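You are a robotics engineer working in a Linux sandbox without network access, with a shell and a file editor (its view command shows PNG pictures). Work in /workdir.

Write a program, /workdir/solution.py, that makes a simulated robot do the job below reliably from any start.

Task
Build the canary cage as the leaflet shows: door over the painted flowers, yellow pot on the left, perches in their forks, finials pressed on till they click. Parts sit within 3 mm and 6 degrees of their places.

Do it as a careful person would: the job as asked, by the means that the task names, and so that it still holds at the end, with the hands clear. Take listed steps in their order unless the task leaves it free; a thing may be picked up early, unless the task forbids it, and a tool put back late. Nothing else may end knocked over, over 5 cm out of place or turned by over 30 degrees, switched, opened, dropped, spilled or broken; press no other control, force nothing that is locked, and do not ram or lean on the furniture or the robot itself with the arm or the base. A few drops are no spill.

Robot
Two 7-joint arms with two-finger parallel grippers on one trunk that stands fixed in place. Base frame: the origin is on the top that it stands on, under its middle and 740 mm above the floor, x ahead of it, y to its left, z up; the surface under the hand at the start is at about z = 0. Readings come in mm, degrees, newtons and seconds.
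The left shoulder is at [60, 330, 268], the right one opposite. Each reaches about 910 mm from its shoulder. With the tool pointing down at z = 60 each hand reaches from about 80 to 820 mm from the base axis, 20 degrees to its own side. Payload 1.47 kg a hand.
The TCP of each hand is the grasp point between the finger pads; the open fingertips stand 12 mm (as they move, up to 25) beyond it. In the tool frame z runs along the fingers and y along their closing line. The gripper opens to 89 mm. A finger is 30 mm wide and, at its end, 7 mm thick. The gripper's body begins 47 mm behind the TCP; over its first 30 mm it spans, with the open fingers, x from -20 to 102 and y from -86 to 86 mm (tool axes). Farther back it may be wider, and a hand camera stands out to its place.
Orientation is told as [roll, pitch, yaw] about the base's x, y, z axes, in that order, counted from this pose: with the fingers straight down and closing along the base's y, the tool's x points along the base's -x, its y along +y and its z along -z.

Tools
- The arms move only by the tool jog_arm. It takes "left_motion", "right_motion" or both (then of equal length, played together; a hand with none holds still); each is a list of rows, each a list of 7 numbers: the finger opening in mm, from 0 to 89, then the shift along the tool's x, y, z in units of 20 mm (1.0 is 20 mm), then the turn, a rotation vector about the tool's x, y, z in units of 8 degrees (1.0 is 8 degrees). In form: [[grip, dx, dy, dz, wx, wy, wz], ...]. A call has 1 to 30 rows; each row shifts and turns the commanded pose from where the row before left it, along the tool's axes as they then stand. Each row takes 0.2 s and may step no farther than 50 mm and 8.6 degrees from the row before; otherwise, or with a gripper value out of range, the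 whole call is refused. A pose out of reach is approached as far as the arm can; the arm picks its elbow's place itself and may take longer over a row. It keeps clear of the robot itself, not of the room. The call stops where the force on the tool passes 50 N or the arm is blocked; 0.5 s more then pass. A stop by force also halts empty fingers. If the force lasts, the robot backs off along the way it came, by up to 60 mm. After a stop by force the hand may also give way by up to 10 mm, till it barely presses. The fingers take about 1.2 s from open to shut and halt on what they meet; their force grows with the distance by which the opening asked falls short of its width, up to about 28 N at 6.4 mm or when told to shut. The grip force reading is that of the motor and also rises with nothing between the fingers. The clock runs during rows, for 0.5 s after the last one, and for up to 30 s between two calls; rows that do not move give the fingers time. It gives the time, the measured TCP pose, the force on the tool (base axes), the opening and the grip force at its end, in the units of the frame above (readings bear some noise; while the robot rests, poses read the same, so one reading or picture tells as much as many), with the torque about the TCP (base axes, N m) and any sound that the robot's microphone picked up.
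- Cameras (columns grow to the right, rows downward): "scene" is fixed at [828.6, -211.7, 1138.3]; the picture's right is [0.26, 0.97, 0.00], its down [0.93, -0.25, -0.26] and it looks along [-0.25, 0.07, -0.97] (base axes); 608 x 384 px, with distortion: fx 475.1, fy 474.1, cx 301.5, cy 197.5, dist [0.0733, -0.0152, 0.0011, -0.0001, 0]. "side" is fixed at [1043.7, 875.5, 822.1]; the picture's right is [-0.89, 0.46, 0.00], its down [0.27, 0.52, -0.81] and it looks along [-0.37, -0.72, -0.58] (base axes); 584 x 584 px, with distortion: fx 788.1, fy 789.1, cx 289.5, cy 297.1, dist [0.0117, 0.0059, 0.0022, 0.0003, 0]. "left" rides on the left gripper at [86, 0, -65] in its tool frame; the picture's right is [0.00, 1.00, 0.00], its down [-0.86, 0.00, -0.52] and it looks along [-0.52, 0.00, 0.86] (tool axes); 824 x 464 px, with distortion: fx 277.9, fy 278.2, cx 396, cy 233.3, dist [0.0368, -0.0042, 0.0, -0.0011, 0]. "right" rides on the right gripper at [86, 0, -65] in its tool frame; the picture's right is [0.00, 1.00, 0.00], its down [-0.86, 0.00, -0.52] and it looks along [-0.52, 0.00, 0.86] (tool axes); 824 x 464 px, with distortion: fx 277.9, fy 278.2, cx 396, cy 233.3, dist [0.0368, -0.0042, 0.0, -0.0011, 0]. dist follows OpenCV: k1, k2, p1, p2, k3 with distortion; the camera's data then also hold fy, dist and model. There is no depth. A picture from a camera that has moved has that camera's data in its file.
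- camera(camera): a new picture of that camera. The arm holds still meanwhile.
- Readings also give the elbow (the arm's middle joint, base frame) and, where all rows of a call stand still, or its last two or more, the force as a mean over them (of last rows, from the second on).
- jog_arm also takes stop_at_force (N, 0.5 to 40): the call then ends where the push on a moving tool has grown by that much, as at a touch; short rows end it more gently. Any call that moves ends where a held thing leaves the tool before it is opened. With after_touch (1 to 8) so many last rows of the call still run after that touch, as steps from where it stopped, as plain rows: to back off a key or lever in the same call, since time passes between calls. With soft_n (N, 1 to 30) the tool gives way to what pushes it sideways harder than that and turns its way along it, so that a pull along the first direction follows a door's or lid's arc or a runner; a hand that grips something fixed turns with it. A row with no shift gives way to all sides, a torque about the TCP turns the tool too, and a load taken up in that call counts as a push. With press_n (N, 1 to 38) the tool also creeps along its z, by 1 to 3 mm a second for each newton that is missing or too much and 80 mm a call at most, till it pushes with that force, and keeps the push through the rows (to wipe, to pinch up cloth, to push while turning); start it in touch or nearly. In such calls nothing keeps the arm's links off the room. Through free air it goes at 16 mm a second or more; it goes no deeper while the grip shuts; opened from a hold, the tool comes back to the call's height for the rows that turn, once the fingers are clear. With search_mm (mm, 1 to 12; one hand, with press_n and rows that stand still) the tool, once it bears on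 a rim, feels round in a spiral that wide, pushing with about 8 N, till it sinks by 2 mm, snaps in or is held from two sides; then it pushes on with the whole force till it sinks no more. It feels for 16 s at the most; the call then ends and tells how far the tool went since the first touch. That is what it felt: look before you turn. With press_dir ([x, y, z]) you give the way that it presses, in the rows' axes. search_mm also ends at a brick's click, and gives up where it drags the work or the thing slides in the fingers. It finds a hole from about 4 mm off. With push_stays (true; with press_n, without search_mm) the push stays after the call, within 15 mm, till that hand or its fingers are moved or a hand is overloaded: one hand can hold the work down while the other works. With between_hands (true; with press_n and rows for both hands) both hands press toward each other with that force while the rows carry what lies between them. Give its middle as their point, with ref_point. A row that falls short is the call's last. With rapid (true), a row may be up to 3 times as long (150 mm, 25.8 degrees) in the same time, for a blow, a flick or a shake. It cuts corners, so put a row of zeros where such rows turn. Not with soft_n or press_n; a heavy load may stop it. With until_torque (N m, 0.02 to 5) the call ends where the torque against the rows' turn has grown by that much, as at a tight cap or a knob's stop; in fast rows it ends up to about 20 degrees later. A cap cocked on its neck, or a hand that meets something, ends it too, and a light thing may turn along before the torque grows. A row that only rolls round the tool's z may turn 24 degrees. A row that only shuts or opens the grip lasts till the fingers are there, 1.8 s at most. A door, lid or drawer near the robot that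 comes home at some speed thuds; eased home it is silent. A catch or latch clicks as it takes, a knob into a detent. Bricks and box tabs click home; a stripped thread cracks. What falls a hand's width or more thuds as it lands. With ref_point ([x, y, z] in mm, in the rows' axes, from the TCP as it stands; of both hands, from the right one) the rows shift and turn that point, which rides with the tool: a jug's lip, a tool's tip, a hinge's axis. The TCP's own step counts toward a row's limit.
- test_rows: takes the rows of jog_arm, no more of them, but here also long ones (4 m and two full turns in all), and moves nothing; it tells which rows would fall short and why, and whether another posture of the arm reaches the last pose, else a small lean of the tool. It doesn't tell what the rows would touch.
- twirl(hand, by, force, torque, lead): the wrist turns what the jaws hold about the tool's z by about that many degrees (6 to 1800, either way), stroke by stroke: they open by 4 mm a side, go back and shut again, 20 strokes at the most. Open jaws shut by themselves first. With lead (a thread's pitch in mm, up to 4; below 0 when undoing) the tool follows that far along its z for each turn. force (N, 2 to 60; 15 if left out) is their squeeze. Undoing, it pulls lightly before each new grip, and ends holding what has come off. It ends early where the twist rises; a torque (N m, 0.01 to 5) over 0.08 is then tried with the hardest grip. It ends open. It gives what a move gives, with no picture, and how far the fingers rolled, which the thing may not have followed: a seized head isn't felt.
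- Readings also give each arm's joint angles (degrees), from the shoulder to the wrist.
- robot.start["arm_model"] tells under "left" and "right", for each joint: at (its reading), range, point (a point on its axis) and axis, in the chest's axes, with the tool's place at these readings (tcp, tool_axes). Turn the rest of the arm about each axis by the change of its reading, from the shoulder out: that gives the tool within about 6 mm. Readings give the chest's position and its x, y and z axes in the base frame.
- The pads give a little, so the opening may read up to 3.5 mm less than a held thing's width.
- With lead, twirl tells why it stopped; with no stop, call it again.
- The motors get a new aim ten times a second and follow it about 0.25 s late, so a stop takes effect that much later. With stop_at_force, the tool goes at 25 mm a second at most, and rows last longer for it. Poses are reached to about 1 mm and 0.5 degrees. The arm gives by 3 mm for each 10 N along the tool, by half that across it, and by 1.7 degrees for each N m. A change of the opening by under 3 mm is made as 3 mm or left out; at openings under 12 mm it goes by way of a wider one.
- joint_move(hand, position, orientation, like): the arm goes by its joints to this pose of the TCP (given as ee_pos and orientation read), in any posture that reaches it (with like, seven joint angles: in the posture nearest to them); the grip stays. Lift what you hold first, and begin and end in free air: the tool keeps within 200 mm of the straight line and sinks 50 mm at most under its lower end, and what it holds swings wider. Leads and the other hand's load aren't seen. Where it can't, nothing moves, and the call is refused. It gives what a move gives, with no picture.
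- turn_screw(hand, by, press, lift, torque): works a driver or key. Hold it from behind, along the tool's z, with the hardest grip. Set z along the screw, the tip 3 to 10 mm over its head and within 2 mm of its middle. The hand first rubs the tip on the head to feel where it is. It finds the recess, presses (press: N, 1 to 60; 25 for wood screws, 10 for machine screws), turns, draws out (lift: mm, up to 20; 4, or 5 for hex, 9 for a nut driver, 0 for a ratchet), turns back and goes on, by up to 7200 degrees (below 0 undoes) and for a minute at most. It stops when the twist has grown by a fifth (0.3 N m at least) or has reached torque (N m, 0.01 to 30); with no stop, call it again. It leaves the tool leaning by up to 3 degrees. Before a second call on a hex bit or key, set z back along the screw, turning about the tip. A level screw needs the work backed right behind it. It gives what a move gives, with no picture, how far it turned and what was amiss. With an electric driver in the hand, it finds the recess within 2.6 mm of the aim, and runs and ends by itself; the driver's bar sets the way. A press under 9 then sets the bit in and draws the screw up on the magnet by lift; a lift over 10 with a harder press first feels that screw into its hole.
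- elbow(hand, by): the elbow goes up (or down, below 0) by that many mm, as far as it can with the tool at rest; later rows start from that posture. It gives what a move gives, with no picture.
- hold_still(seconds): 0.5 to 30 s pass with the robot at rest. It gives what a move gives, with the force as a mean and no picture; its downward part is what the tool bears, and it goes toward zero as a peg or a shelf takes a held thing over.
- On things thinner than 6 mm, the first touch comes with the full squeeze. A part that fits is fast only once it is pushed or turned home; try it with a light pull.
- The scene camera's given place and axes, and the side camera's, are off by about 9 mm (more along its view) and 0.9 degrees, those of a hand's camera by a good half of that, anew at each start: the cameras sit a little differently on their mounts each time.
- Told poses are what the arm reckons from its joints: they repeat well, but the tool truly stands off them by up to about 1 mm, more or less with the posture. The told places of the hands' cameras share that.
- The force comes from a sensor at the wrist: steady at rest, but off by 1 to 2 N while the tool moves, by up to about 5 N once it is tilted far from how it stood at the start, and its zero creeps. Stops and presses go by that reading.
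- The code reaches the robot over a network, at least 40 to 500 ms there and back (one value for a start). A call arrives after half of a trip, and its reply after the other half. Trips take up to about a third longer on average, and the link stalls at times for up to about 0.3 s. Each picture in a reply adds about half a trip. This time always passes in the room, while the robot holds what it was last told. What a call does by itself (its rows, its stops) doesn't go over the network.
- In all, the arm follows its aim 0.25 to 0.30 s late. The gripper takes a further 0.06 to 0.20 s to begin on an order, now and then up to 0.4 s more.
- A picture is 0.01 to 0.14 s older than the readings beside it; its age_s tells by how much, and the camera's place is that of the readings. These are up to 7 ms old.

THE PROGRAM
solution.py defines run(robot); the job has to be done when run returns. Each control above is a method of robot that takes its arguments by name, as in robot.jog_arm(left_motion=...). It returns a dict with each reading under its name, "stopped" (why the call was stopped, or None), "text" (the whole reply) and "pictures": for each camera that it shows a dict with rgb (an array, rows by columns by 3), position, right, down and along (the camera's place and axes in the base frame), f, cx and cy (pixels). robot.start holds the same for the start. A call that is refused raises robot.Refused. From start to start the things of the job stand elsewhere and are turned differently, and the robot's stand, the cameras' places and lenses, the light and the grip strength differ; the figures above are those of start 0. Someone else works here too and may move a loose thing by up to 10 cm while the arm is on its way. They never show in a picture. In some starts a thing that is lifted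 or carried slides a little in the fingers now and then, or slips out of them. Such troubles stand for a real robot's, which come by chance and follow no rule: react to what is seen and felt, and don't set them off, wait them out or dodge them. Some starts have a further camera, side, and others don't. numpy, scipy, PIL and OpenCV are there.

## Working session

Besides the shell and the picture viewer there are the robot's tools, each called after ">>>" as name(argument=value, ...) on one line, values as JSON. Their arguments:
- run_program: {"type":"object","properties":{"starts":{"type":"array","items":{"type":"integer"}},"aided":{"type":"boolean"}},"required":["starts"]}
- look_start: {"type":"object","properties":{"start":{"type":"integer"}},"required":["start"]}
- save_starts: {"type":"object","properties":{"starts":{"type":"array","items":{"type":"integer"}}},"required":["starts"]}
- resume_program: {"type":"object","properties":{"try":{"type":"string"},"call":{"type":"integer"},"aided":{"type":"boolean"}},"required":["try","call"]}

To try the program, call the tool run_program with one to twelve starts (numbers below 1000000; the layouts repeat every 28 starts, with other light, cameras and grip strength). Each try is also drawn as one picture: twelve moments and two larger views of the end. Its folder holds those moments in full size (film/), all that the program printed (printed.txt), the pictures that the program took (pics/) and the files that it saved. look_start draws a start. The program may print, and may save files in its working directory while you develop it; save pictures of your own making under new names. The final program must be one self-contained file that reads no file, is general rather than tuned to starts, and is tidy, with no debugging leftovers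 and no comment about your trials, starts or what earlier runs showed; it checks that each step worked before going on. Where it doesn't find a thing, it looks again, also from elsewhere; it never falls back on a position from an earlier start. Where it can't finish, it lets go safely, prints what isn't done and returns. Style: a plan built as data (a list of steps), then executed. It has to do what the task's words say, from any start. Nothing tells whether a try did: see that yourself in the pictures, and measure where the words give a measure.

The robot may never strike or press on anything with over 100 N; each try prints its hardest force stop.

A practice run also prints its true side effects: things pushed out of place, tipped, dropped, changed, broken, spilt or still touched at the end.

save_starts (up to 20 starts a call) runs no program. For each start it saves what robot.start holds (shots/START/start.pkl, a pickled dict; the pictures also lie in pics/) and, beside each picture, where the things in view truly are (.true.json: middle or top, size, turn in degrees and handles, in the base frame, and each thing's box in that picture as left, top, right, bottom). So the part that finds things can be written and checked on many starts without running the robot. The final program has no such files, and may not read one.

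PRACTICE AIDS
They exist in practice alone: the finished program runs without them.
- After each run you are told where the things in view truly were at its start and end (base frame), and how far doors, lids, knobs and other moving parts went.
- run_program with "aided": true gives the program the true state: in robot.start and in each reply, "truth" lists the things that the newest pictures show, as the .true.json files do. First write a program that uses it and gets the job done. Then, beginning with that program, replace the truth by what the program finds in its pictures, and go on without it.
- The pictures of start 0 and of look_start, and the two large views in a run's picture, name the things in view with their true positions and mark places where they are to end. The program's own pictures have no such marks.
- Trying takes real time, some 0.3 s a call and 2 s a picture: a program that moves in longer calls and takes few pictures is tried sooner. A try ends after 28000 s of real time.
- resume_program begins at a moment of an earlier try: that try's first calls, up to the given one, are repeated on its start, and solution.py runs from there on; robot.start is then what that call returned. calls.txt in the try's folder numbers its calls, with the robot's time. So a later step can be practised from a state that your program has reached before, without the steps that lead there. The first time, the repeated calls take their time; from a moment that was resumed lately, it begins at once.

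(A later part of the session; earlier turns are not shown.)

```bash
cd /workdir && cat src/d_plan.py; cat build.sh; ls dev
```

```text
# ------------------------------------------------------------------------------------ planning

BACK_OFF = 55.0         # how far the open hand stands off a grasp before and after it
LEG_COST = 3.0
ROLL_OPENING = 6.0      # fingertips this far apart keep a round part from getting away under them
MEETING_PLACE = 420, 0, 400     # where one hand passes a part to the other
# Bare places on and beside the kit board, in its frame.
REST_SPOTS = ((-132, -118, MAT_TOP), (135, 20, MAT_TOP), (135, -110, MAT_TOP), (130, 110, MAT_TOP),
              (-255, -150, 0), (-255, -50, 0))


@dataclass
class Seat:
    """A place for a part, and how the part goes in: straight down."""
    holder: Part
    local: np.ndarray
    depth: float                # it is home when it has sunk this far below the rim
    hover: float                # where it is measured, above home
    short: float = 0.0          # the fingers may have to let go this far above home
    asides: tuple = ((0, 0),)   # the hand stands off by one of these, in its x and y, to see it
    grooved: bool = False
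    final: bool = True

    @property
    def pose(self):
        return self.holder.pose @ self.local

    @property
    def entered(self):
        """The height above home under which the part has surely passed the rim."""
        return self.depth - min(5, (self.depth - self.short) / 2)


@dataclass
class Leg:
    """One carry: an arm takes the part, seen as lying at `source`, and puts it on a seat."""
    arm: object
    grasp: Grasp
    source: np.ndarray
    seat: Seat
    goal: np.ndarray
    cost: float     # of this carry and of those that have to follow it
    relay: object = None    # the leg of the other arm, if that takes the part over at `goal`


def stances(arm, model, pose, grasps, rise, solids):
    """How well an arm can hold a part at a pose, having come or going up by `rise`.

    Gives a cost for each grasp and each of the part's symmetries; it is infinite where the
    arm does not reach or the hand does not fit.
    """
    tools = pose @ model.symmetry @ np.array([g.tool for g in grasps])[:, None]
    cost = (angle_between(tools[..., :3, Z], np.array([0, 0, -1.0])) / 40) ** 2
    cost[cost > np.array([[2.4 if g.steady or model.round else 4.8] for g in grasps])] = np.inf
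    postures = []
    for poses in (shift(z=rise) @ tools, tools, tools @ shift(z=-BACK_OFF)):
        alive = np.isfinite(cost)
        q = np.zeros(cost.shape + (7,))
        q[alive], reached = arm.joints(poses[alive])
        cost[alive] += np.where(reached, arm.strain(q[alive]) / 2, np.inf)
        postures.append(q)
    lifted, at, backed = postures
    cost[np.maximum(np.abs(lifted - at), np.abs(backed - at)).max(-1) > 60] = np.inf
    openings, leeway = np.array([[(g.opening, g.leeway)] * cost.shape[1] for g in grasps]).transpose(2, 0, 1)
    for opening in np.unique(openings):
        for q, tightness in ((at, 1.0), ((at + backed) / 2, 0.3), (backed, 0), (lifted, 0)):
            alive = np.isfinite(cost) & (openings == opening)
            gap = arm.clearance(q[alive], gripper_spheres(opening), solids) + leeway[alive]
            cost[alive] += np.where(gap > 0, tightness * np.exp(-np.maximum(gap, 0) / 2), np.inf)
    return cost


def loaded_spheres(model, in_hand, width):
    """The spheres of a hand that holds a part."""
    load = np.c_[apply(in_hand, model.spheres[:, :3]), model.spheres[:, 3]]
    return np.vstack([gripper_spheres(width), load])


def rest_seats(model, board, spot, solids):
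    """Ways to set a part down on the way, so that it can be taken anew."""
    yaws = range(0, 360, 45)
    if model is POST:
        rests = [turn(Z, yaw) for yaw in yaws]
    elif model.round:
        lying = [rest for rest in model.rests if rest[Z, Z] < 0.5 and rest[Z, Z] > -0.5]
        rests = [rest for rest in model.rests if rest[Z, Z] > 0.5]
        rests += [turn(Z, yaw) @ rest for rest in lying for yaw in yaws]
    else:
        rests = []
    seats = [Seat(board, shift(*spot) @ rest, 0, 30, 3.5 * (model is FINIAL), final=False) for rest in rests]
    return [seat for seat in seats if is_free(model, seat.pose, spot[Z], solids)]


def approachable(leg, part, solids):
    """Whether the open hand has a clear way from where it parks to where it stands off its grasp."""
    arm, grasp = leg.arm, leg.grasp
    start, end = arm.joints(np.array([arm.parking, leg.source @ grasp.tool @ shift(z=-BACK_OFF)]))[0]
    return arm.route(start, end, gripper_spheres(grasp.opening), solids + part.solids()) is not None


def plan_leg(arms, part, seat, board, solids):
    """The first carry of a chain that brings a part to its seat, or None."""
    model = part.model
    leg = cheapest_leg(arms, part, model.grasps, seat, board, solids)
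    if leg is None and model.makeshifts:
        costs = [stances(arm, model, part.pose, model.makeshifts, model.lift, solids) for arm in arms]
        costs = np.min(costs, (0, 2)) + [g.cost for g in model.makeshifts]
        best = [model.makeshifts[i] for i in np.argsort(costs)[:16]]
        leg = cheapest_leg(arms, part, model.grasps + best, seat, board, solids)
    return leg


def cheapest_leg(arms, part, grasps, seat, board, solids):
    """The first carry of the cheapest chain of up to three, or None."""
    model = part.model
    own = np.array([g.cost for g in grasps])

    def table(pose, rise):
        return np.array([stances(arm, model, pose, grasps, rise, solids) for arm in arms])

    def putting(stop):
        costs = table(shift(z=stop.short) @ stop.pose, stop.hover - stop.short)
        if stop.final:
            costs[:, [not g.steady for g in grasps]] = np.inf
        return costs

    def carry(take, put):
        return take.min(2) + put.min(2) + own + LEG_COST

    def feasible(choices):
        """The cheapest of (cost of the rest, seat, table) that has a clear way through the air."""
        totals = np.array([carry(here, put) + rest for rest, _, put in choices])
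        for index in np.argsort(totals, axis=None)[:12]:
            c, a, g = np.unravel_index(index, totals.shape)
            if np.isfinite(totals[c, a, g]):
                _, stop, put = choices[c]
                leg = Leg(arms[a], grasps[g], part.pose @ model.symmetry[here[a, g].argmin()],
                          stop, stop.pose @ model.symmetry[put[a, g].argmin()], totals[c, a, g])
                ends = np.array([shift(z=model.lift) @ leg.source, shift(z=stop.hover) @ leg.goal])
                start, end = leg.arm.joints(ends @ leg.grasp.tool)[0]
                spheres = loaded_spheres(model, inv(leg.grasp.tool), leg.grasp.width)
                if leg.arm.route(start, end, spheres, solids) is not None and approachable(leg, part, solids):
                    return leg
        return None

    here, home = table(part.pose, model.lift), putting(seat)
    direct = feasible([(0.0, seat, home)])
    if (direct and direct.cost < 2 * LEG_COST + 2) or np.isinf(here).all() or np.isinf(home).all():
        return direct
    for spot in REST_SPOTS:
        stops = rest_seats(model, board, spot, solids)
        puts = [putting(stop) for stop in stops]
        takes = [table(stop.pose, model.lift) for stop in stops]
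        last = [carry(take, home).min() for take in takes]
        rest = [min(least, min(carry(take, put).min() + more for put, more in zip(puts, last)))
                for take, least in zip(takes, last)]
        leg = stops and feasible(list(zip(rest, stops, puts)))
        if leg:
            return direct if direct and direct.cost < leg.cost else leg
    return direct or (None if model.round else plan_relay(arms, part, seat, here[..., 0] + own, home, solids))


def meeting(arms, model, grasps, solids):
    """The best pose in mid air in which two arms can both hold a part, with its cost."""
    tools = np.array([grasp.tool for grasp in grasps])
    one, two = tools[:, :3, Z]
    frame = shift(*tools[:, :3, 3].mean(0))
    frame[:3, Y], frame[:3, Z] = unit(two - one) * np.sign(arms[0].shoulder[Y]), -unit(one + two)
    frame[:3, X] = np.cross(frame[:3, Y], frame[:3, Z])
    yaw, pitch, roll = grid((-30, 0, 30), (-30, 0), (-20, 0, 20)).T
    poses = shift(*MEETING_PLACE) @ turn(Z, yaw) @ turn(Y, pitch) @ turn(X, roll) @ inv(frame)
    costs = sum(arm.strain_at(poses @ tool @ shift(z=back))
                for arm, tool in zip(arms, tools) for back in (0, -BACK_OFF)) / 2
    costs[[distance_to(solids, apply(pose, model.spheres[:, :3])).min() < 30 for pose in poses]] = np.inf
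    return poses[costs.argmin()], costs.min()


def plan_relay(arms, part, seat, taking, home, solids):
    """Legs that pass a fallen part from hand to hand, once or twice, till it is held rightly; or None."""
    model, grasps = part.model, part.model.grasps
    own, tools = np.array([g.cost for g in grasps]), np.array([g.tool for g in grasps])
    hands = [gripper_spheres(g.opening) for g in grasps]
    hands = [(apply(tool, hand[:, :3]), hand[:, 3]) for tool, hand in zip(tools, hands)]

    @cache
    def passing(a, g, h):
        """The pose and the cost at which arm a with grasp g hands the part to grasp h."""
        (these, radii), (those, others) = hands[g], hands[h]
        gap = (norm(these[:, None] - those) - radii[:, None] - others).min()
        crosswise = 40 < angle_between(*tools[[g, h], :3, Z]) < 140
        if gap < 12 or grasps[h].opening < grasps[h].width + 7 or not crosswise:
            return None, np.inf
        pose, cost = meeting((arms[a], arms[1 - a]), model, (grasps[g], grasps[h]), solids)
        return pose, cost + 20 / gap + own[h] + LEG_COST

    def cheapest(costs, count):
        return [g for g in np.argsort(costs)[:count] if np.isfinite(costs[g])]

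    chains = [(taking[a, g] + LEG_COST, a, [g], [part.pose]) for a in (0, 1) for g in cheapest(taking[a], 10)]
    for _ in range(2):
        longer = []
        for cost, a, held, poses in chains:
            for h in cheapest(own + np.minimum(home[1 - a].min(1), 3), 60):
                pose, more = passing(a, held[-1], h)
                if np.isfinite(more):
                    longer.append((cost + more, 1 - a, held + [h], poses + [pose]))
        chains = sorted(longer, key=lambda chain: chain[0])[:12]
        cost, a, held, poses = min(longer, key=lambda chain: chain[0] + home[chain[1], chain[2][-1]].min(),
                                   default=(np.inf, 0, [0], []))
        if np.isfinite(cost + home[a, held[-1]].min()):
            leg, goal = None, seat.pose @ model.symmetry[home[a, held[-1]].argmin()]
            for g, source in zip(held[::-1], poses[::-1]):
                leg, goal, a = Leg(arms[a], grasps[g], source, seat, goal, cost, leg), source, 1 - a
            return leg
    return None


def plan_pushes(arms, pose, solids):
    """Arms and tool poses that put the shut fingertips on top of a finial; the best come first."""
    pushes = [pinch(from_above(0, 0, 29, 0, tilt), 0, 0, (tilt / 15) ** 2) for tilt in range(-30, 31, 10)]
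    options = []
    for arm in arms:
        tools = pose @ FINIAL.symmetry @ np.array([push.tool for push in pushes])[:, None]
        costs = stances(arm, FINIAL, pose, pushes, 30, solids) + [[push.cost] for push in pushes]
        costs += norm(arm.joints(tools)[0] - arm.posture) / 100
        options += [(cost, arm, tool) for cost, tool in zip(costs.ravel(), tools.reshape(-1, 4, 4))
                    if np.isfinite(cost)]
    return [option[1:] for option in sorted(options, key=lambda option: option[0])]


def overhang(leaflet, points):
    """Where a toppled leaflet's foot reaches farthest over some points, and by how much.

    Gives a level frame on that edge of the foot, with its x pointing away from the leaflet.
    """
    pose = leaflet.pose
    edge = levelled(pose @ shift(y=FOOT) @ turn(Y, 90))
    x, y, _ = apply(inv(edge), points).T
    depths = np.where((pose[Z, Z] < 0.5) & (np.abs(y) < 225) & (x > -100), -x, -np.inf)
    return edge @ shift(y=np.clip(y[depths.argmax()], -160, 160)), depths.max()


def plan_shove(arms, leaflet, edge, way, solids):
    """An arm and a tool pose that put the shut fingertips against the foot of a toppled leaflet."""
    shoves = [pinch(from_above((20 - z) / 4.3, 0, z, yaw, tilt) @ shift(x=15), 0, 0, z / 30 + abs(yaw) / 30)
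              for z, yaw, tilt in grid(range(50, 141, 15), range(-40, 41, 20), (-15, -25, -35))]
    costs = np.array([
        stances(arm, leaflet.model, edge @ shift(x=20), shoves, 30, solids + leaflet.solids())[:, 0]
        + stances(arm, leaflet.model, shift(*way) @ edge, shoves, 0, solids)[:, 0]
        + [shove.cost for shove in shoves] for arm in arms])
    if np.isinf(costs).all():
        raise Trouble('no hand gets at the leaflet, which lies over the work')
    a, best = np.unravel_index(costs.argmin(), costs.shape)
    return arms[a], edge @ shoves[best].tool


def rolling_ways(part, solids):
    """Ways along which a round, lying part can be rolled into the open; the best come first."""
    skin, axis = apply(part.pose, part.model.skin), part.pose[:3, Z]
    beside = [solid for solid in solids if solid.skin()[:, Z].max() > part.bottom + 4]
    least, options = min(distance_to(beside, skin).min(), 0) - 1, []
    for length in (20, -20, 35, -35, 60, -60) if part.model.round and abs(axis[Z]) < 0.3 else ():
        way = length * unit(np.cross(axis, (0, 0, 1)))
        gaps = distance_to(beside, skin + np.linspace(0.2, 1, 5)[:, None, None] * way).min(1)
        if gaps.min() > least:
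            options.append((abs(length) + 0.3 * way[X] - 2 * min(gaps[-1], 16), way))
    return [way for _, way in sorted(options, key=lambda option: option[0])]


def plan_roll(arms, part, solids):
    """An arm, a tool pose and a way by which fingertips roll a part to where it can be gripped."""
    model, hand = part.model, gripper_spheres(ROLL_OPENING)
    skin = apply(part.pose, model.skin)
    yaw, pitch, roll = grid(range(0, 360, 10), (0, -15, -30, 15), (0, -12, 12)).T
    tools = (from_above(*skin[skin[:, Z] > skin[:, Z].max() - 0.5].mean(0), yaw, pitch) @ turn(X, roll)
             @ shift(12 * np.sign(pitch), 0, -fingertip(ROLL_OPENING) - np.abs(roll) / 6))
    awkward = (roll / 12) ** 2 + (pitch / 15) ** 2 + 8 * np.abs(tools[:, :3, Y] @ part.pose[:3, Z])
    for way in rolling_ways(part, solids):
        there = shift(*way) @ part.pose
        if all(np.isinf(stances(arm, model, there, model.grasps, model.lift, solids)).all() for arm in arms):
            continue
        path = np.vstack([np.linspace(0 * way, way, 4), (0, 0, 30), way + (0, 0, 30)])
        for arm in sorted(arms, key=lambda arm: norm(part.middle - arm.shoulder)):
            q, reached = arm.joints(shift(*path.T) @ tools[:, None])
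            smooth = reached.all(1) & (np.ptp(q, axis=1).max(1) < 60)
            fits = smooth & (arm.clearance(q, hand, solids).min(1) > 0)
            if fits.any():
                return arm, tools[np.where(fits, awkward + arm.strain(q).max(1), np.inf).argmin()], way
    raise Trouble(f'no grasp brings the {part.name} to its place')


def is_free(model, pose, ground, solids):
    """Whether a part could stand at a pose with room round it, and clear of the robot's trunk."""
    points = apply(pose, model.spheres[:, :3])
    points[:, Z] = np.maximum(points[:, Z], ground + 9)
    beside = [s for s in solids if s.pose[Z, 3] + s.half[Z] > ground + 2]
    return norm(points[:, :2]).min() > 220 and np.all(distance_to(beside, points) > model.spheres[:, 3] + 6)


def viewpoints(arm, points, distances, solids, screens, gap, normal=None):
    """Tool poses from which the hand's camera looks at the points, with its rays and their costs.

    It is to look from above, or else along the normal of a face.
    """
    sight = np.array([-np.sin(np.radians(22)), 0, np.cos(np.radians(22))])
    pitches = (-15, 0, 20, 35) if normal is None else (-50, -35, -20, 0)
    rows = grid(range(0, 360, 20), pitches, (-20, 0, 20), distances)
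    yaw, pitch, roll, distance = rows.T
    back = -EYE[:3, 3] - distance[:, None] * sight
    tools = from_above(*points.mean(0), yaw, pitch) @ turn(X, roll) @ shift(*back.T)
    q, reached = arm.joints(tools)
    reached[reached] = arm.clearance(q[reached], arm.spheres, solids) > gap
    tools, q, rows = tools[reached], q[reached], rows[reached]
    rays = tools[:, :3, :3] @ sight
    hidden = [hidden_by(screens, points, (tool @ EYE)[:3, 3]).mean() for tool in tools]
    aslant = np.degrees(np.arccos(np.abs(rays[:, Z] if normal is None else rays @ normal).clip(0, 1)))
    cost = (arm.strain(q) + 8 * np.array(hidden) + 3 * (rows[:, 3] / distances[0] - 1)
            + (rows[:, 2] / 30) ** 2 + (rows[:, 1] / 45) ** 2 + norm(q - arm.posture) / 200
            + (aslant / (35 if normal is None else 22)) ** 2)
    return tools, rays, cost
#!/bin/bash
# usage: build.sh final | build.sh dev [last step] | build.sh resume RUNDIR STEP [last step]
cd /workdir
cat src/*.py > solution.py
if [ "$1" = dev ]; then cat dev/z_log.py >> solution.py; echo "_RESUME=None;_LAST=${2:-None};_OVERLAYS=${OV:-1};_DROPS=${DROPS:-dict()};_SKIP=${SKIP:-()}" >> solution.py; fi
if [ "$1" = resume ]; then cat dev/z_log.py >> solution.py; python -c "
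import pickle,sys
b=open('runs/$2/st/$3.pkl','rb').read();print('_RESUME=',b,';_LAST=${4:-None};_OVERLAYS=1;_DROPS=${DROPS:-dict()};_SKIP=${SKIP:-()}');print('resume at call',pickle.loads(b)['n'],file=sys.stderr)" >> solution.py; fi
python -c "exec(open('/workdir/solution.py').read().replace(\"open('log.txt', 'w')\",'None').replace(\"open('fits.pkl', 'wb')\",'None'))"
cal9.pkl
cases.py
dry.py
e4.pkl
e4l.pkl
e_survey.py
ed.py
lg.sh
lib0.py
lib1.py
ln.py
meas.py
merge.py
mont.py
ov.py
pn.py
rp.py
seq.py
stat.py
t1.py
t10.py
t11.py
t12.py
t13.py
t14.py
t15.py
t16.py
t17.py
t18.py
t19.py
t2.py
t20.py
t21.py
t22.py
t23.py
t24.py
t25.py
t26.py
t27.py
t28.py
t3.py
t30.py
t31.py
t32.py
t4.py
t40.py
t5.py
t50.py
t51.py
t52.py
t53.py
t54.py
t55.py
t56.py
t57.py
t58.py
t59.py
t6.py
t60.py
t61.py
t62.py
t63.py
t64.py
t65.py
t66.py
t67.py
t7.py
t70.py
t71.py
t72.py
t73.py
t74.py
t75.py
t76.py
t77.py
t8.py
t80.py
t9.py
truth.py
vis.py
why.py
world.py
x1.py
z_log.py
```

```bash
cd /workdir && ls runs/041_start113 runs/041_start113/* | head -60; cat dev/seq.py; python dev/seq.py 041_start113 630 780 | cut -c1-260
```

```text
runs/041_start113/calls.txt
runs/041_start113/film.png
runs/041_start113/printed.txt
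runs/041_start113/solution.py

runs/041_start113:
calls.txt
film
film.png
pics
printed.txt
solution.py

runs/041_start113/film:
00_0s.png
01_26s.png
02_61s.png
03_105s.png
04_196s.png
05_261s.png
06_370s.png
07_510s.png
08_654s.png
09_819s.png
10_964s.png
11_1117s.png

runs/041_start113/pics:
000_left.json
000_left.png
000_right.json
000_right.png
000_scene.json
000_scene.png
000_side.json
000_side.png
007_scene.json
007_scene.png
008_scene.json
008_scene.png
013_left.json
013_left.png
018_left.json
018_left.png
025_left.json
025_left.png
030_left.json
030_left.png
035_left.json
035_left.png
044_right.json
044_right.png
049_right.json
049_right.png
056_right.json
056_right.png
061_right.json
061_right.png
064_right.json
064_right.png
# python dev/seq.py RUN t0 t1 : call sequence of a final-build run with the hand's pose at each picture
import sys,glob,json,numpy as np
run,t0,t1=sys.argv[1],float(sys.argv[2]),float(sys.argv[3])
T=[(int(c[0]),float(c[1]),c[3]) for c in (l.split() for l in open(f'/workdir/runs/{run}/calls.txt')) if c and c[0].isdigit()]
pics=[f for f in sorted(glob.glob(f'/workdir/runs/{run}/pics/*.json'),key=lambda f:int(f.split('/')[-1].split('_')[0])) if not f.split('/')[-1].startswith('000') and 'true' not in f]
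cams=[t[0] for t in T if t[2]=='camera'];P=dict(zip(cams,pics))
ev=[(int(l.split()[0]),l.strip()) for l in open(f'/workdir/runs/{run}/printed.txt') if l[:4].strip().isdigit()]
line=''
for a,b in zip(T,T[1:]):
    if not t0<=b[1]<=t1: continue
    while ev and ev[0][0]<a[1]+.51:
        e=ev.pop(0)
        if e[0]>=t0: print(line,'\n**',e[1]);line=''
    if b[2]=='camera':
        j=json.load(open(P[b[0]]));j=j.get('camera',j) if isinstance(j.get('camera'),dict) else j
        r,d,al,p=[np.array(j[k]) for k in('right','down','along','position')]
        x=-.856*d-.517*al;z=-.517*d+.856*al;tcp=p-86*x+65*z
        print(line,'| #%d t%.0f %s'%(b[0],b[1],P[b[0]].split('_')[-1][0]),'' if 'scene' in P[b[0]] else (tcp.round().astype(int).tolist(),z.round(2).tolist()));line=''
    elif b[2]!='hold_still': line+=' %s%.1f'%({'jog_arm':'','joint_move':'J'}[b[2]],b[1]-a[1])
 3.1 | #352 t633 l ([441, -43, 65], [-0.22, -0.14, -0.97])
 2.1 1.7 
** 638 s  blue pot fitted
 | #356 t638 l ([452, -35, 117], [-0.22, -0.14, -0.97])
 J3.5 J2.3 J2.4 J2.3 
** 648 s  setback: the robot refused joint_move: it found no way there; nothing moved
 J2.6 J2.3 | #363 t654 s 
 J6.9 J1.4 | #367 t663 l ([288, 162, 258], [-0.0, 0.0, -1.0])
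 J2.2 J1.4 | #371 t668 l ([307, 277, 243], [0.0, -0.34, -0.94])
 J23.5 J2.2 | #375 t695 l ([211, 297, 242], [-0.26, -0.22, -0.94])
 J2.4 J2.4 | #379 t701 l ([202, 254, 248], [-0.25, 0.09, -0.96])
 J1.7 | #382 t704 l ([178, 234, 247], [-0.04, 0.25, -0.97])
 J19.5 J1.6 J2.4 J1.6 
** 729 s  setback: the robot refused joint_move: it found no way there; nothing moved
 J3.0 J1.7 J2.4 J2.3 | #392 t740 l ([211, 297, 241], [-0.26, -0.22, -0.94])
 J2.7 J2.6 | #396 t747 l ([201, 275, 247], [-0.24, -0.09, -0.97])
 J1.7 | #399 t750 l ([196, 245, 247], [-0.2, 0.17, -0.97])
 J20.3 J1.6 J1.6 J2.5 
** 776 s  setback: the robot refused joint_move: it found no way there; nothing moved
```

```bash
cd /workdir && cat dev/dry.py; cat dev/z_log.py; cat src/e_look.py
```

```text
# kinematic dry run of the whole plan from a recorded survey, with jitter: python dev/dry.py SEED RUN..
import sys,os,pickle,time,glob
exec(''.join(open(f).read() for f in sorted(glob.glob('/workdir/src/*.py'))))
np.set_printoptions(precision=1,suppress=True,linewidth=200)
exec(open('/workdir/dev/merge.py').read())
class Fake:
    class Refused(Exception):pass
    def __init__(s,st):
        s.start=st;s.r={k:v for k,v in st.items() if k!='pictures'};s.r['text']='heard: snap';s.r['stopped']=None;s.want=None;s.n=0
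    def pose(s,side):
        p=shift(*s.r[side+'_ee_pos']);p[:3,:3]=Rotation.from_euler('xyz',s.r[side+'_orientation'],degrees=True).as_matrix();return p@DOWN
    def set(s,side,p):
        s.r[side+'_ee_pos']=p[:3,3].copy();s.r[side+'_orientation']=Rotation.from_matrix((p@DOWN)[:3,:3]).as_euler('xyz',degrees=True)
    def jog_arm(s,left_motion=None,right_motion=None,**k):
        s.n+=1
        for side,rows in(('left',left_motion),('right',right_motion)):
            if rows is None: continue
            p=s.pose(side)
            for r in rows:
                assert norm(np.array(r[1:4]))*20<=50 and norm(np.array(r[4:]))*8<=8.6,r
                p=p@nudge(np.array(r[1:])*(20,20,20,8,8,8));s.r[side+'_grip_width']=max(r[0],s.want.get(side,0))
            s.set(side,p)
        return s.r
    def joint_move(s,hand,position,orientation,like):
        s.n+=1;s.r[hand+'_ee_pos']=position;s.r[hand+'_orientation']=orientation;return s.r
    def hold_still(s,seconds): s.n+=1;return s.r
Arm.look=lambda s:'view'
class Dry(Builder):
    def look_again(s,arm,part,hold,*a): return part.pose@hold
    def measure_load(s,*a):pass
    def measure_cage(s,v):return True
    def look_across(s,arm,watcher,by_cage):
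        part=arm.load
        for v in s.tour(watcher,apply(part.pose,part.model.marks[0][2]),(270,330,400),3,[part],20,35,part.pose[:3,Y]): return
        s.note('noacross')
    def sits_right(s,part,seat,views): part.put(nearest_twin(part.model,seat.pose,part.pose),s.base);return True
    def recognise(s,part,views,*a,**k):
        if not views: s.note('noview');return False
        return part.known
    def measure(s,top,*a):
        class Fd: support=1;pose=top.pose;count=200
        return Fd
    def check_racks(s,*a):pass
    def find_again(s,top):pass
    def survey(s,*a):pass
    def haunts(s,part):
        if part.known: yield part.middle,max(15,part.model.size/4)
    def seize(s,part,leg):
        w=s.link.robot.want;g=leg.arm.grip
        def grip(o):
            w[leg.arm.side]=leg.grasp.width if o<leg.grasp.width else 0;g(o)
        w[leg.arm.side]=0;leg.arm.grip=grip
        s.note(leg.arm.side[0]+('%.0f'%leg.cost if leg.cost>7 else ''),False)
        try:Builder.seize(s,part,leg)
        finally: del leg.arm.grip
    def let_go(s,arm,o): s.link.robot.want[arm.side]=0;Builder.let_go(s,arm,o)
    def roll_out(s,p): s.note('roll');Builder.roll_out(s,p)
    def note(s,t,loud=True): s.out.append(t);s.loud|=loud
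_ti=Trouble.__init__
def _t(self,*a):
    _ti(self,*a);f=sys._getframe(1);ch=[]
    while f and len(ch)<5: ch.append(f.f_code.co_name);f=f.f_back
    if 'tour' not in ch and 'press' not in ch: B.note('!'+'<'.join(ch[:4]))
Trouble.__init__=_t
def dry(run,seed,first=6,step=None,edit=None):
    global B
    s=int(run.split('start')[1])%28;rng=np.random.default_rng(seed)
    B=b=Dry(Fake(pickle.load(open(f'/workdir/shots/{s}/start.pkl','rb'))));st=pickle.load(open(f'/workdir/runs/{run}/st/{first}.pkl','rb'))
    b.link.robot.want={};b.link.reading=b.link.robot.r
    for n,(h,l,more) in st['parts'].items(): b.parts[n].holder,b.parts[n].local=b.parts.get(h),l
    for n,p in b.parts.items():
        if seed and p.known and p.holder is None:
            k=3 if n=='leaflet' else 1.5;m=shift(*p.middle);p.pose=flat(*rng.normal(0,k,2))@m@turn(Z,rng.normal(0,.3 if p.model.size>100 else 3))@inv(m)@p.pose
    for a in b.arms: b.link.robot.set(a.side,a.parking);a.aim=a.pose
    if edit: edit(b)
    out='';t0=time.time()
    for i,(text,act,args) in list(enumerate(make_plan(b)))[first:step]:
        b.out,b.loud=[],False
        try: act(*args)
        except Trouble as e:
            out+=f' {i}:FAIL[{" ".join(b.out[:5])}]'
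            if act!=b.fit_part: continue
            for a in b.arms: a.load=None
            min(b.spare(args[0]),key=lambda p:p.middle[2]).put(args[1].pose,b.base);continue
        if b.loud or len(b.out)>1: out+=f' {i}:'+','.join(b.out)
    print(run,'L%d'%s,seed,out,'%dcalls %.0fs'%(b.link.robot.n,time.time()-t0),flush=True)
    return b
def layouts():
    L={}
    for f in sorted(glob.glob('/workdir/runs/*/st/6.pkl')):
        run=f.split('/')[-3]
        if run[:3] in('024','025','026','028','034') or run[:3]>'036': L[int(run.split('start')[1])%28]=run
    return [L[k] for k in sorted(L)]
def listing(b,p,a,pose,rise,top=6,steady=True):
    m=p.model;c=stances(a,m,pose,m.grasps,rise,[])
    named=[(n,q.solids()) for n,q in b.parts.items() if q.known and q is not p]+[('fence',b.fence)];rows=[]
    for g,s in zip(*np.where(np.isfinite(c))):
        if steady and not m.grasps[g].steady: continue
        t=pose@m.symmetry[s]@m.grasps[g].tool
        q=a.joints(np.array([t,t@shift(z=-BACK_OFF),shift(z=rise)@t]))[0];k=[]
        for n,ss in named:
            P,R_=a.cover(q,gripper_spheres(m.grasps[g].opening));d=distance_to(ss,P)-R_
            if d.min()<0: i=np.unravel_index(d.argmin(),d.shape);k.append((n,int(i[0]),int(i[1]) if i[1]<8 else 'hand%d'%i[1],round(float(d.min()),1)))
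        rows.append((-min([x[3] for x in k],default=0),g,t[:3,2].round(2),t[:3,0].round(1),q[0,:4].round(),k))
    for r in sorted(rows,key=lambda r:r[0])[:top]: print('    ',*r[1:])
if __name__=='__main__' and sys.argv[0].endswith('dry.py'):
    runs=sys.argv[2:] or layouts()
    if runs[0] in('even','odd'): runs=layouts()[runs[0]=='odd'::2]
    for run in runs: dry(run,int(sys.argv[1]))


# ======================= dev only =======================
import sys as _sys, time as _time, pickle as _pickle, os as _os, traceback as _tb
np.set_printoptions(precision=1, suppress=True, linewidth=200)
_L = open('log.txt', 'w'); _S = {'n': 0, 'pic': 0, 'b': None, 'ov': 0}
_FITS = open('fits.pkl', 'wb')
def _log(*a): print(*a, file=_L, flush=True)
def _desc(p): return '(%.1f %.1f %.1f|%.1f|%s)' % (*p[:3, 3], np.degrees(np.arctan2(p[1, 0], p[0, 0])), np.round(p[:3, 2], 2).tolist())
def _name(model):
    for p in _S['b'].parts.values():
        if p.model.sheet is model: return 'foot'
        if p.model is model: return p.name.split()[0] if model in () or p.name[-1].isdigit() else p.name
    return '?'
_call = Link.call
def _c(self, control, **k):
    _S['n'] += 1
    r = _call(self, control, **k)
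    side = k.get('hand') or ('left' if 'left_motion' in k else 'right' if 'right_motion' in k else None)
    if side:
        n = len(k.get(side + '_motion', []))
        opt = {a: b for a, b in k.items() if a in ('stop_at_force', 'press_n', 'search_mm', 'soft_n')}
        snd = [l[:120] for l in r['text'].split('\n') if 'heard' in l]
        if 'press_n' in k: open('press.txt', 'a').write(r['text'] + '\n\n')
        _log('   #%d t%.0f %s %s%s %s w%.1f F%s j3=%.0f' % (_S['n'], r['time'], control[:3], side[0], n or '', np.array(r[side + '_ee_pos']), r[side + '_grip_width'], np.array(r[side + '_contact_force']), r[side + '_joint angles'][2]), opt or '', r['stopped'] or '', snd or '')
    return r
Link.call = _c
def _p(self, camera):
    _S['n'] += 1; _S['pic'] += 1
    r = self.robot.camera(camera=camera); _S['truth'] = r.get('truth')
    pic = r['pictures'][camera]; pic['n'] = _S['n']; pic['k'] = _S['pic']
    return pic
Link.picture = _p
def _truth(model, pose):
    T = _S.get('truth'); T = T.get('things') if isinstance(T, dict) else T
    if not T: return ''
    P = np.vstack([apply(s.pose, grid(*[(-h, h) for h in s.half])) for s in model.solids]); c = apply(pose, ((P.min(0) + P.max(0)) / 2)[None])[0]
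    t = min(T, key=lambda t: norm(t['centre'] - c))
    return 'T%s t%s' % (t['centre'] - c, t['tilt']) if norm(t['centre'] - c) < 30 else ''
_vi = View.__init__
def _v(self, picture, correction, *a): _vi(self, picture, correction, *a); self.cast = correction[9:].copy()
View.__init__ = _v
_fit = fit
def fit(views, model, pose, solids, spread, frame=None, riders=()):
    t = _time.process_time(); r = _fit(views, model, pose, solids, spread, frame, riders)
    who = _sys._getframe(1).f_code.co_name; up = _sys._getframe(2).f_code.co_name
    if who[0] == '<': who, up = up, _sys._getframe(3).f_code.co_name
    if who == 'measure': who, up = (up, _sys._getframe(4).f_code.co_name)
    if who == 'measure_load': who += str(_sys._getframe(1).f_locals.get('slide', [0])[0])
    if who not in ('scored', 'calibrate') or 'self' in _sys._getframe(1).f_locals:
        fr = shift(*apply(pose, model.middle[None])[0]) if frame is None else frame
        _log('  fit %s<%s %s pics%s sup %.2f n%d d%s -> %s %.1fs' % (who, up, _name(model), [v.picture['n'] for v in views], r.support, r.count, as_six(inv(fr) @ r.pose @ inv(pose) @ fr), _desc(r.pose), _time.process_time() - t), _truth(model, r.pose))
        _pickle.dump(dict(who=who, up=up, name=_name(model), pose=pose, solids=[(s.pose, s.half, s.round) for s in solids], spread=spread, frame=frame, riders=[(_name(m), l) for m, l in riders], views=[(v.picture['n'], v.picture['k'], np.r_[v.correction, getattr(v, 'cast', (0, 0))], v.tool, getattr(v, 'opening', 89)) for v in views], out=r.pose, sup=r.support), _FITS); _FITS.flush()
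        if _OVERLAYS and views:
            _S['ov'] += 1; v = views[-1]; im = cv2.resize(v.picture['rgb'][..., ::-1], None, fx=2, fy=2, interpolation=cv2.INTER_CUBIC); us = []
            for m, l in [(model, np.eye(4)), *riders]:
                E = Edges(v, m, r.pose @ l, solids).scan(4); o, w = E.match(.6); us += list(E.pixels)
                for u, ww in zip(E.pixels, w): cv2.circle(im, tuple(int(round(((a + .5) * 2 - .5) * 8)) for a in u), 8, (255, 0, 255) if ww > .4 else (0, 255, 255), -1, cv2.LINE_AA, 3)
            if us:
                lo = np.maximum(np.min(us, 0) * 2 - 70, 0).astype(int); hi = (np.max(us, 0) * 2 + 70).astype(int); im = im[lo[1]:hi[1], lo[0]:hi[0]]
            _os.makedirs('ov', exist_ok=True); cv2.imwrite('ov/%04d_%s_%s.jpg' % (v.picture['n'], who, _name(model).replace(' ', '')), im)
    return r
_rec = recognise
def recognise(views, model, solids, near, radius, *a, **k):
    t = _time.process_time(); r = _rec(views, model, solids, near, radius, *a, **k)
    _log('  recognise %s pics%s r%d' % (_name(model), [v.picture['n'] for v in views], radius), *['%.2f/%.2f/%d%s' % (s, f.support, f.count, _desc(f.pose)) for s, f in r[:3]], '%.1fs' % (_time.process_time() - t))
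    return r
_cal = calibrate
def calibrate(*a):
    r = _cal(*a); _log('  calibrate', np.round(r[0], 2).tolist(), _desc(r[1]), '%.2f' % r[2]); return r
_cc = colour_cast
def colour_cast(*a):
    r = _cc(*a); _log('  cast', np.round(r, 2).tolist()); return r
_flo = flower_contrast
def flower_contrast(*a):
    r = _flo(*a); _log('  flowers', r); return r
_pl = plan_leg
def plan_leg(arms, part, *a, **k):
    t = _time.process_time(); r = _pl(arms, part, *a, **k)
    first = r
    while True:
        _log(' LEG', part.name, r and '%s %s c%.1f at%s z%s %s>%s' % (r.arm.side, 'relay' if r.relay else 'final' if r.seat.final else 'rest', r.cost, r.grasp.tool[:3, 3], np.round(r.grasp.tool[:3, 2], 2).tolist(), _desc(r.source), _desc(r.goal)), '%.1fs' % (_time.process_time() - t))
        r = r and r.relay
        if not r: return first
_rng = np.random.default_rng()
_tk = Builder.take
def _take(self, part, leg):
    _tk(self, part, leg)
    kind = part.name.split()[-1] if not part.name[-1].isdigit() else part.name.split()[-2]
    n = _S.setdefault('drops', {})
    if _rng.random() < _DROPS.get(kind, 0) and n.get(kind, 0) < 2 and part.name not in n and part is not self.base:
        n[kind] = n.get(kind, 0) + 1; n[part.name] = 1
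        _S['drop'] = _rng.integers(1, 14)
_fo = Arm.follow
def _follow(self, poses, **o):
    if self.load is not None and _S.get('drop') and not o and len(poses) > 1 and norm((poses[-1] - self.aim)[:3, 3]) > 20:
        if _S['drop'] <= len(poses):
            k = _S.pop('drop'); _fo(self, poses[:k]); load, op = self.load, self.opening
            _log(' !! DEV DROP', load.name, _desc(load.pose)); self.load = None
            self.grip(self.width + 5); self.load = load; self.grip(op)
            return _fo(self, poses[k:])
        _S['drop'] -= len(poses)
    return _fo(self, poses, **o)
Builder.take = _take; Arm.follow = _follow
_lo = Builder.lower
def _lower(self, *a): _S.pop('drop', None); return _lo(self, *a)
Builder.lower = _lower
_ti = Trouble.__init__
def _t(self, *a): _ti(self, *a); _log(' !!', type(self).__name__, *a)
Trouble.__init__ = _t
def _wrap(name):
    f = getattr(Builder, name)
    def g(self, *a, **k):
        _log(' >', name); r = f(self, *a, **k)
        if r is not None: _log(' <', name, r)
        return r
    setattr(Builder, name, g)
for _n in ('take', 'put', 'lower', 'sits_right', 'locate', 'recover', 'verify', 'find_again', 'hand_over', 'set_down', 'look_across', 'aim'):
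    if hasattr(Builder, _n): _wrap(_n)
_mp = make_plan
def make_plan(b):
    p = _mp(b); (_, e, z), (_, f, a), (t, g, c) = p[6:9]
    def both(*c): e(*z); f(*a); g(*c)
    return p[:6] + [(t, both, c)] + p[9:]
def _state(b):
    nm = lambda h: None if h is None else getattr(h, 'name', None) or h.side
    return dict(parts={n: (nm(p.holder), p.local, {k: v for k, v in vars(p).items() if k not in ('name', 'model', 'holder', 'local')}) for n, p in b.parts.items()}, arms=[(a.correction, a.opening, a.shoulder) for a in b.arms], scene=b.scene_correction, n=_S['n'])
def run(robot):
    first = 0
    if _RESUME:
        st = _pickle.loads(_RESUME); first = st['index']; _S['n'] = st['n']
        robot.start.setdefault('arm_model', {s: {'point': [a[2] - robot.start['chest position']]} for s, a in zip(('left', 'right'), st['arms'])})
    b = _S['b'] = Builder(robot); plan = make_plan(b)
    if _RESUME:
        for n, (h, l, more) in st['parts'].items(): b.parts[n].holder, b.parts[n].local = b.parts.get(h), l; vars(b.parts[n]).update(more)
        for a, (c, o, _) in zip(b.arms, st['arms']): a.correction, a.opening = np.r_[c, 0, 0][:11], o
        b.scene_correction = np.r_[st["scene"], 0, 0][:11]
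    t0 = _time.time(); _os.makedirs('st', exist_ok=True)
    for index, (text, action, arguments) in list(enumerate(plan))[first:_LAST]:
        if index in _SKIP: continue
        _log('== %d %s  call %d  real %.0f' % (index, text, _S['n'], _time.time() - t0))
        _pickle.dump({**_state(b), 'index': index}, open('st/%d.pkl' % index, 'wb'))
        try: action(*arguments)
        except Trouble as trouble:
            print('Stopped at', text, ':', trouble); _log('== 99 stand down call 0 real 0'); b.stand_down(); return
        except Exception:
            _log(_tb.format_exc()); print('CRASH', text, _tb.format_exc()[-300:]); return
< truncated lines 257-281 >
..., self.board, self.mat = (self.parts[name] for name in ('base', 'board', 'mat'))
        self.scene_correction = np.zeros(CAST.stop)
        self.waiting = None     # an arm that holds a part out while the other one moves

    @property
    def fence(self):
        """The wall, which stands beyond the mat as seen from the kit board."""
        outward = self.mat.middle - self.board.middle
        edge = flat(*self.mat.middle[:2], 0, np.degrees(np.arctan2(outward[Y], outward[X])))
        return [box(200, 2000, 0, 1000, x=390).moved(edge)]

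    def screens(self, *but):
        """The solids that hide things, without those of some parts."""
        solids = [solid for part in self.parts.values() if part.known and part not in but
                  for solid in part.solids(opaque=True)]
        return solids + self.waiting.solids() if self.waiting else solids

    def obstacles(self, *but):
        """The solids that the arms must keep clear of."""
        loads = [arm.load for arm in self.arms if arm is not self.waiting]
        solids = [solid for part in self.parts.values()
                  if part.known and part not in (*but, *loads) for solid in part.solids()]
        solids += self.waiting.solids() if self.waiting else []
        if self.parts['roof'].holder is self.base:      # a hand under its eaves could not rise
            solids.append(box(244, 174, 0, POST_TOP).moved(self.base.pose))
        return solids + self.fence if self.mat.known else solids

    def nearest_arm(self, point):
        return min(self.arms, key=lambda arm: norm(point - arm.shoulder))

    def park(self, *arms):
        for arm in arms:
            if arm is not self.waiting and norm(as_six(inv(arm.parking) @ arm.pose)) > 10:
                arm.travel(arm.parking, self.obstacles())

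    def move(self, arm, tool):
        """Brings one hand to a pose, with the other out of the way."""
        self.park(*[other for other in self.arms if other is not arm])
        arm.travel(tool, self.obstacles())

    @contextmanager
    def held_out(self, arm):
        """Lets an arm wait with its part while the other, which is given, moves; then parks that one."""
        self.waiting = arm
        try:
            yield next(other for other in self.arms if other is not arm)
        finally:
            self.park(*self.arms)
            self.waiting = None

    def tour(self, arm, points, distances, count, but=(), apart=35.0, gap=25.0, normal=None):
        """Looks at some points from several sides; yields each view while the hand is there."""
        tools, rays, cost = viewpoints(
            arm, points, distances, self.obstacles(), self.screens(*but), gap, normal)
        novelty = np.full(len(tools), apart)
        for _ in range(count + 4):
            if count == 0 or not np.isfinite(cost).any():
                return
            best = np.argmin(cost - novelty / 7)
            try:
                self.move(arm, tools[best])
            except NoWay:
                cost[norm(tools[:, :3, 3] - tools[best, :3, 3]) < 50] = np.inf
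                continue
            spin = angle_between(tools[:, :3, X], tools[best, :3, X]) * (apart > 45)
            novelty = np.minimum(novelty, angle_between(rays, rays[best]) + spin / 2)
            count -= 1
            yield arm.look()

    def scene(self):
        self.park(*self.arms)
        return View(self.link.picture('scene'), self.scene_correction)

    def raise_arms(self):
        """Takes the hands straight up and aside, so that the scene camera sees the table."""
        for arm in self.arms:
            pose = arm.pose
            pose[Z, 3] = max(pose[Z, 3], arm.parking[Z, 3])
            arm.follow(between(arm.aim, pose, 30, 5)[1:])
            arm.swing(arm.joints(arm.parking)[0])

    def spot(self, part, views):
        """The pose at which a big thing is best seen from afar."""
        found = detect(views, part.model, [], count=4)
        if not found or found[0][0] < 0.3:
            raise Trouble(f'the {part.name} is not to be seen')
        return found[0][1]

    def find_big_things(self):
        """Finds the roof, the base, the kit board, the mat and the leaflet from afar."""
        views = [self.scene()]
        for part in (self.parts['roof'], self.base, self.board):
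            part.pose = fit(views, part.model, self.spot(part, views), self.screens(part), ON_TABLE).pose
        for name, _, local in RACKED:
            self.parts[name].put(self.board.pose @ local, self.board)
        self.scene_correction[CAST] += colour_cast(views, self.base.middle, self.screens())
        views = [self.scene()]
        self.find_leaflet(views)
        self.find_mat(views)

    def find_leaflet(self, views):
        """Finds the leaflet, whose colours alone don't tell which way it faces."""
        leaflet = self.parts['leaflet']
        fits = [fit(views, leaflet.model, pose, self.screens(leaflet), (25, 25, 1, 0.3, 0.3, 7))
                for _, pose in detect(views, leaflet.model, [], count=3)]
        if not fits:
            raise Trouble('the leaflet is not to be seen')
        best = max(fits, key=lambda found: found.support + likeness(views, leaflet.model, found.pose))
        leaflet.pose = best.pose

    def find_mat(self, views):
        """Finds the mat, most of which may be covered: by the roof at one end, or anyhow."""
        mat, roof = self.mat, self.parts['roof']
        poses = [roof.pose @ flat(0, y, 0, 90) for y in (-75, 75) if roof.holder is None]
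        poses += [pose for _, pose in detect(views, mat.model, [], (mat if mat.known else roof).middle, 200)]
        mat.pose = self.measure(mat, views, (6, 6, 0.5, 0.2, 0.2, 3), poses + [mat.local] * mat.known).pose

    def calibrate_cameras(self):
        """Calibrates each hand's camera on the base, and shifts the scene camera to agree."""
        from_afar = self.base.pose
        for arm in self.arms:
            for _ in range(3):
                sockets = apply(self.base.pose, corners(210, 140, BASE_TOP + 1))
                views = list(self.tour(arm, sockets, (260, 320, 380), 5, [self.base], 90.0, 40.0))
                if len(views) < 3:
                    raise Trouble(f'the {arm.side} hand gets no view of the base')
                correction, pose, misfit = calibrate(views, self.base)
                if misfit < 0.3:
                    break
                self.find_big_things()
            else:
                raise Trouble(f'the {arm.side} camera could not be calibrated')
            arm.correction[GEOMETRY], self.base.pose = correction, pose
            arm.correction[CAST] += colour_cast(views, self.base.middle, self.screens())
        error = (self.base.pose - from_afar)[:3, 3]
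        for name in ('leaflet', 'roof', 'board', 'mat'):
            self.parts[name].pose = shift(*error) @ self.parts[name].pose
        self.scene_correction[:3] += self.scene().told[:3, :3].T @ error

    def find_front(self):
        """Turns the base's frame so that the painted flowers are on its -y side."""
        options = []
        for arm, twin in itertools.product(self.arms, self.base.pose @ HALF_TURN):
            points = apply(twin, grid((-75, -28, 0, 28, 75), [-91], (13, 23)))
            tools, rays, cost = viewpoints(arm, points, (220, 280, 340), self.obstacles(), self.screens(), 25)
            cost = cost + 40 * np.maximum(0.45 - rays @ twin[:3, Y], 0)
            options += [(cost[i], arm, tools[i], twin) for i in np.argsort(cost)[:4]]
        for _, arm, tool, twin in sorted(options, key=lambda option: option[0]):
            try:
                self.move(arm, tool)
            except NoWay:
                continue
            view = arm.look()
            twin = fit([view], self.base.model, twin, self.screens(self.base), ON_TABLE).pose
            contrast = flower_contrast(view, twin, self.screens(self.base))
            if contrast is not None and not 0.3 < contrast < 0.7:
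                self.base.pose = twin if contrast > 0.5 else twin @ turn(Z, 180)
                return
        raise Trouble('the painted flowers are not to be seen')

    def measure(self, top, views, spread, poses):
        """The best fit of a thing together with the tall ones that ride on it, from some poses."""
        riders = [part for part in self.parts.values() if part.holder is top
                  and (top is not self.base or part.model is POST or part.name == 'roof')]
        fits = [fit(views, top.model, levelled(pose), self.screens(top, *riders), spread,
                    riders=[(part.model, part.local) for part in riders]) for pose in poses]
        return best_of(views, top.model, fits)

    def find_again(self, top):
        """Finds the base or the kit board, which may have been shifted with all that is on it."""
        roof = self.parts['roof']
        sign, grounds = (roof, (POST_TOP,)) if roof.holder is top else (top, ())
        for count in (2, 3, 4):
            view = self.scene()
            poses = [nearest_twin(top.model, pose, top.pose)
                     for _, pose in detect([view], sign.model, [], top.middle, 150, 2, grounds)[:3]]
            top.pose = self.measure(top, [view], ON_TABLE, [top.pose, *poses]).pose
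            arm = min(self.arms, key=lambda arm: (arm.load is not None, norm(top.middle - arm.shoulder)))
            points = top.middle + grid((-60, 60), (-60, 60), [0])
            views = list(self.tour(arm, points, (330, 400), count, [top]))
            found = self.measure(top, views, ON_TABLE, top.pose @ NEARBY)
            if found.support > SEEN - 0.03 * (count - 2):
                top.pose = found.pose
                return
        raise Lost(f'the {top.name} is not to be found')

    def survey(self, top, names):
        """Measures the kit board or the mat from close by, and finds what lies loose on it."""
        arm, views = self.nearest_arm(top.middle), []
        for _ in range(2):
            middle = top.middle
            outward = unit((middle - arm.shoulder) * (1, 1, 0))
            points = middle + 100 * outward + grid((-60, 60), (-60, 60), [10])
            views = list(self.tour(arm, points, (300, 360), 2))
            if top is self.mat:
                self.find_mat(views)
            else:
                top.pose = self.measure(top, views, ON_TABLE, top.pose @ NEARBY).pose
            if norm(top.middle - middle) < 40:
                break
        parts = [self.parts[name] for name in names]
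        for part in parts:
            if not (part.known and self.recognise(part, views, part.middle, 40, [part.pose])):
                part.lose()
                self.recognise(part, views, top.middle, 260)
        for part in parts:
            if not part.known:
                self.locate(part)

    def alike(self, part):
        """The other known things that have a part's colour."""
        return [other for other in self.parts.values()
                if other.known and other is not part and part.model.colours[0] in other.model.colours]

    def masked(self, part, views):
        """Views in which a part stands out from the known things of its colour."""
        solids = [solid for other in self.alike(part)
                  for solid in other.solids(opaque=True)[other.model.plinth:]]
        return [view.without(solids) for view in views]

    def recognise(self, part, views, near, radius, guesses=()):
        """Looks for a part in some pictures, and notes its pose if it is there."""
        model = part.model
        by_cage = distance_to(self.base.solids(), near * (1, 1, 0)) < radius
        grounds = (TRAY_FLOOR, BASE_TOP) if by_cage else ()
        last = part.pose if part.known else part.trace
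        for score, found in views and recognise(self.masked(part, views), model, self.screens(part),
                                                near, radius, grounds, guesses, last):
            middle = apply(found.pose, model.middle[None])[0]
            if score > model.sure and all(norm(middle - other.middle) > 14 for other in self.alike(part)):
                part.put(found.pose)
                return True
        return False

    def inspect(self, part, near, radius, guesses=()):
        """Looks for a part near a place, from several sides."""
        model = part.model
        reach = max(1.1 * model.size, np.clip(2.6 * radius, 170, 360)) * np.array([1, 1.3, 1.6])
        count = (2 if radius < 100 else 3) + (model.colours == ('wood',)) * (1 if radius < 100 else 2)
        points = near + grid((-8, 8), (-8, 8), [5])
        views = list(self.tour(self.nearest_arm(near), points, reach, count, [part]))
        if model is FINIAL:
            found = self.measure(self.mat, views, (1.5, 1.5, 0.3, 0.1, 0.1, 0.4), [self.mat.pose])
            self.mat.pose = found.pose if found.support > SEEN else self.mat.pose
        self.check_racks(part, views)
        return self.recognise(part, views, near, radius, guesses)

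    def check_racks(self, fallen, views):
        """Measures the racked parts, which a fallen one may have pushed aslant."""
        for part in self.alike(fallen):
            if part.holder is self.board:
                found = max((fit(views, part.model, pose, self.screens(part), IN_RACK, pose)
                             for pose in part.pose @ turn(X, np.array([0, -3.5, 3.5]))),
                            key=lambda found: found.support)
                part.pose = found.pose if found.support > SEEN - 0.05 and found.count > 60 else part.pose

    def haunts(self, part):
        """Places at which to look for a lost part, each with a radius; the likeliest come first."""
        if part.known:
            yield part.middle, max(15, part.model.size / 4)
        if part.trace is not None:
            yield np.r_[apply(part.trace, part.model.middle[None])[0, :2], BASE_TOP], 140
        tried = []
        for score, pose in detect(self.masked(part, [self.scene()]), part.model, self.screens(), count=3):
            place = apply(pose, part.model.middle[None])[0]
            if score > 0.25 and len(tried) < 3 and all(norm(place - other) > 30 for other in tried):
                tried.append(place)
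                yield place, 45
        along = self.mat.middle - self.board.middle
        for share, out in grid((0, 1, 0.5, -0.2, 1.2), (110, -60, -230)):
            yield self.board.middle + share * along + out * unit(np.cross((0, 0, 1), along)), 200

    def locate(self, part, guesses=()):
        """Finds a part: where it last was, then round there, then anywhere on the table."""
        for place, radius in self.haunts(part):
            if self.inspect(part, place, radius, [*guesses, part.pose] if part.known else guesses):
                close = norm(part.middle - place) < 15 and radius <= max(15, part.model.size / 4)
                if close or self.inspect(part, part.middle, 15, [part.pose]):
                    return
            part.lose()
        raise Lost(f'the {part.name} is not to be found')
```

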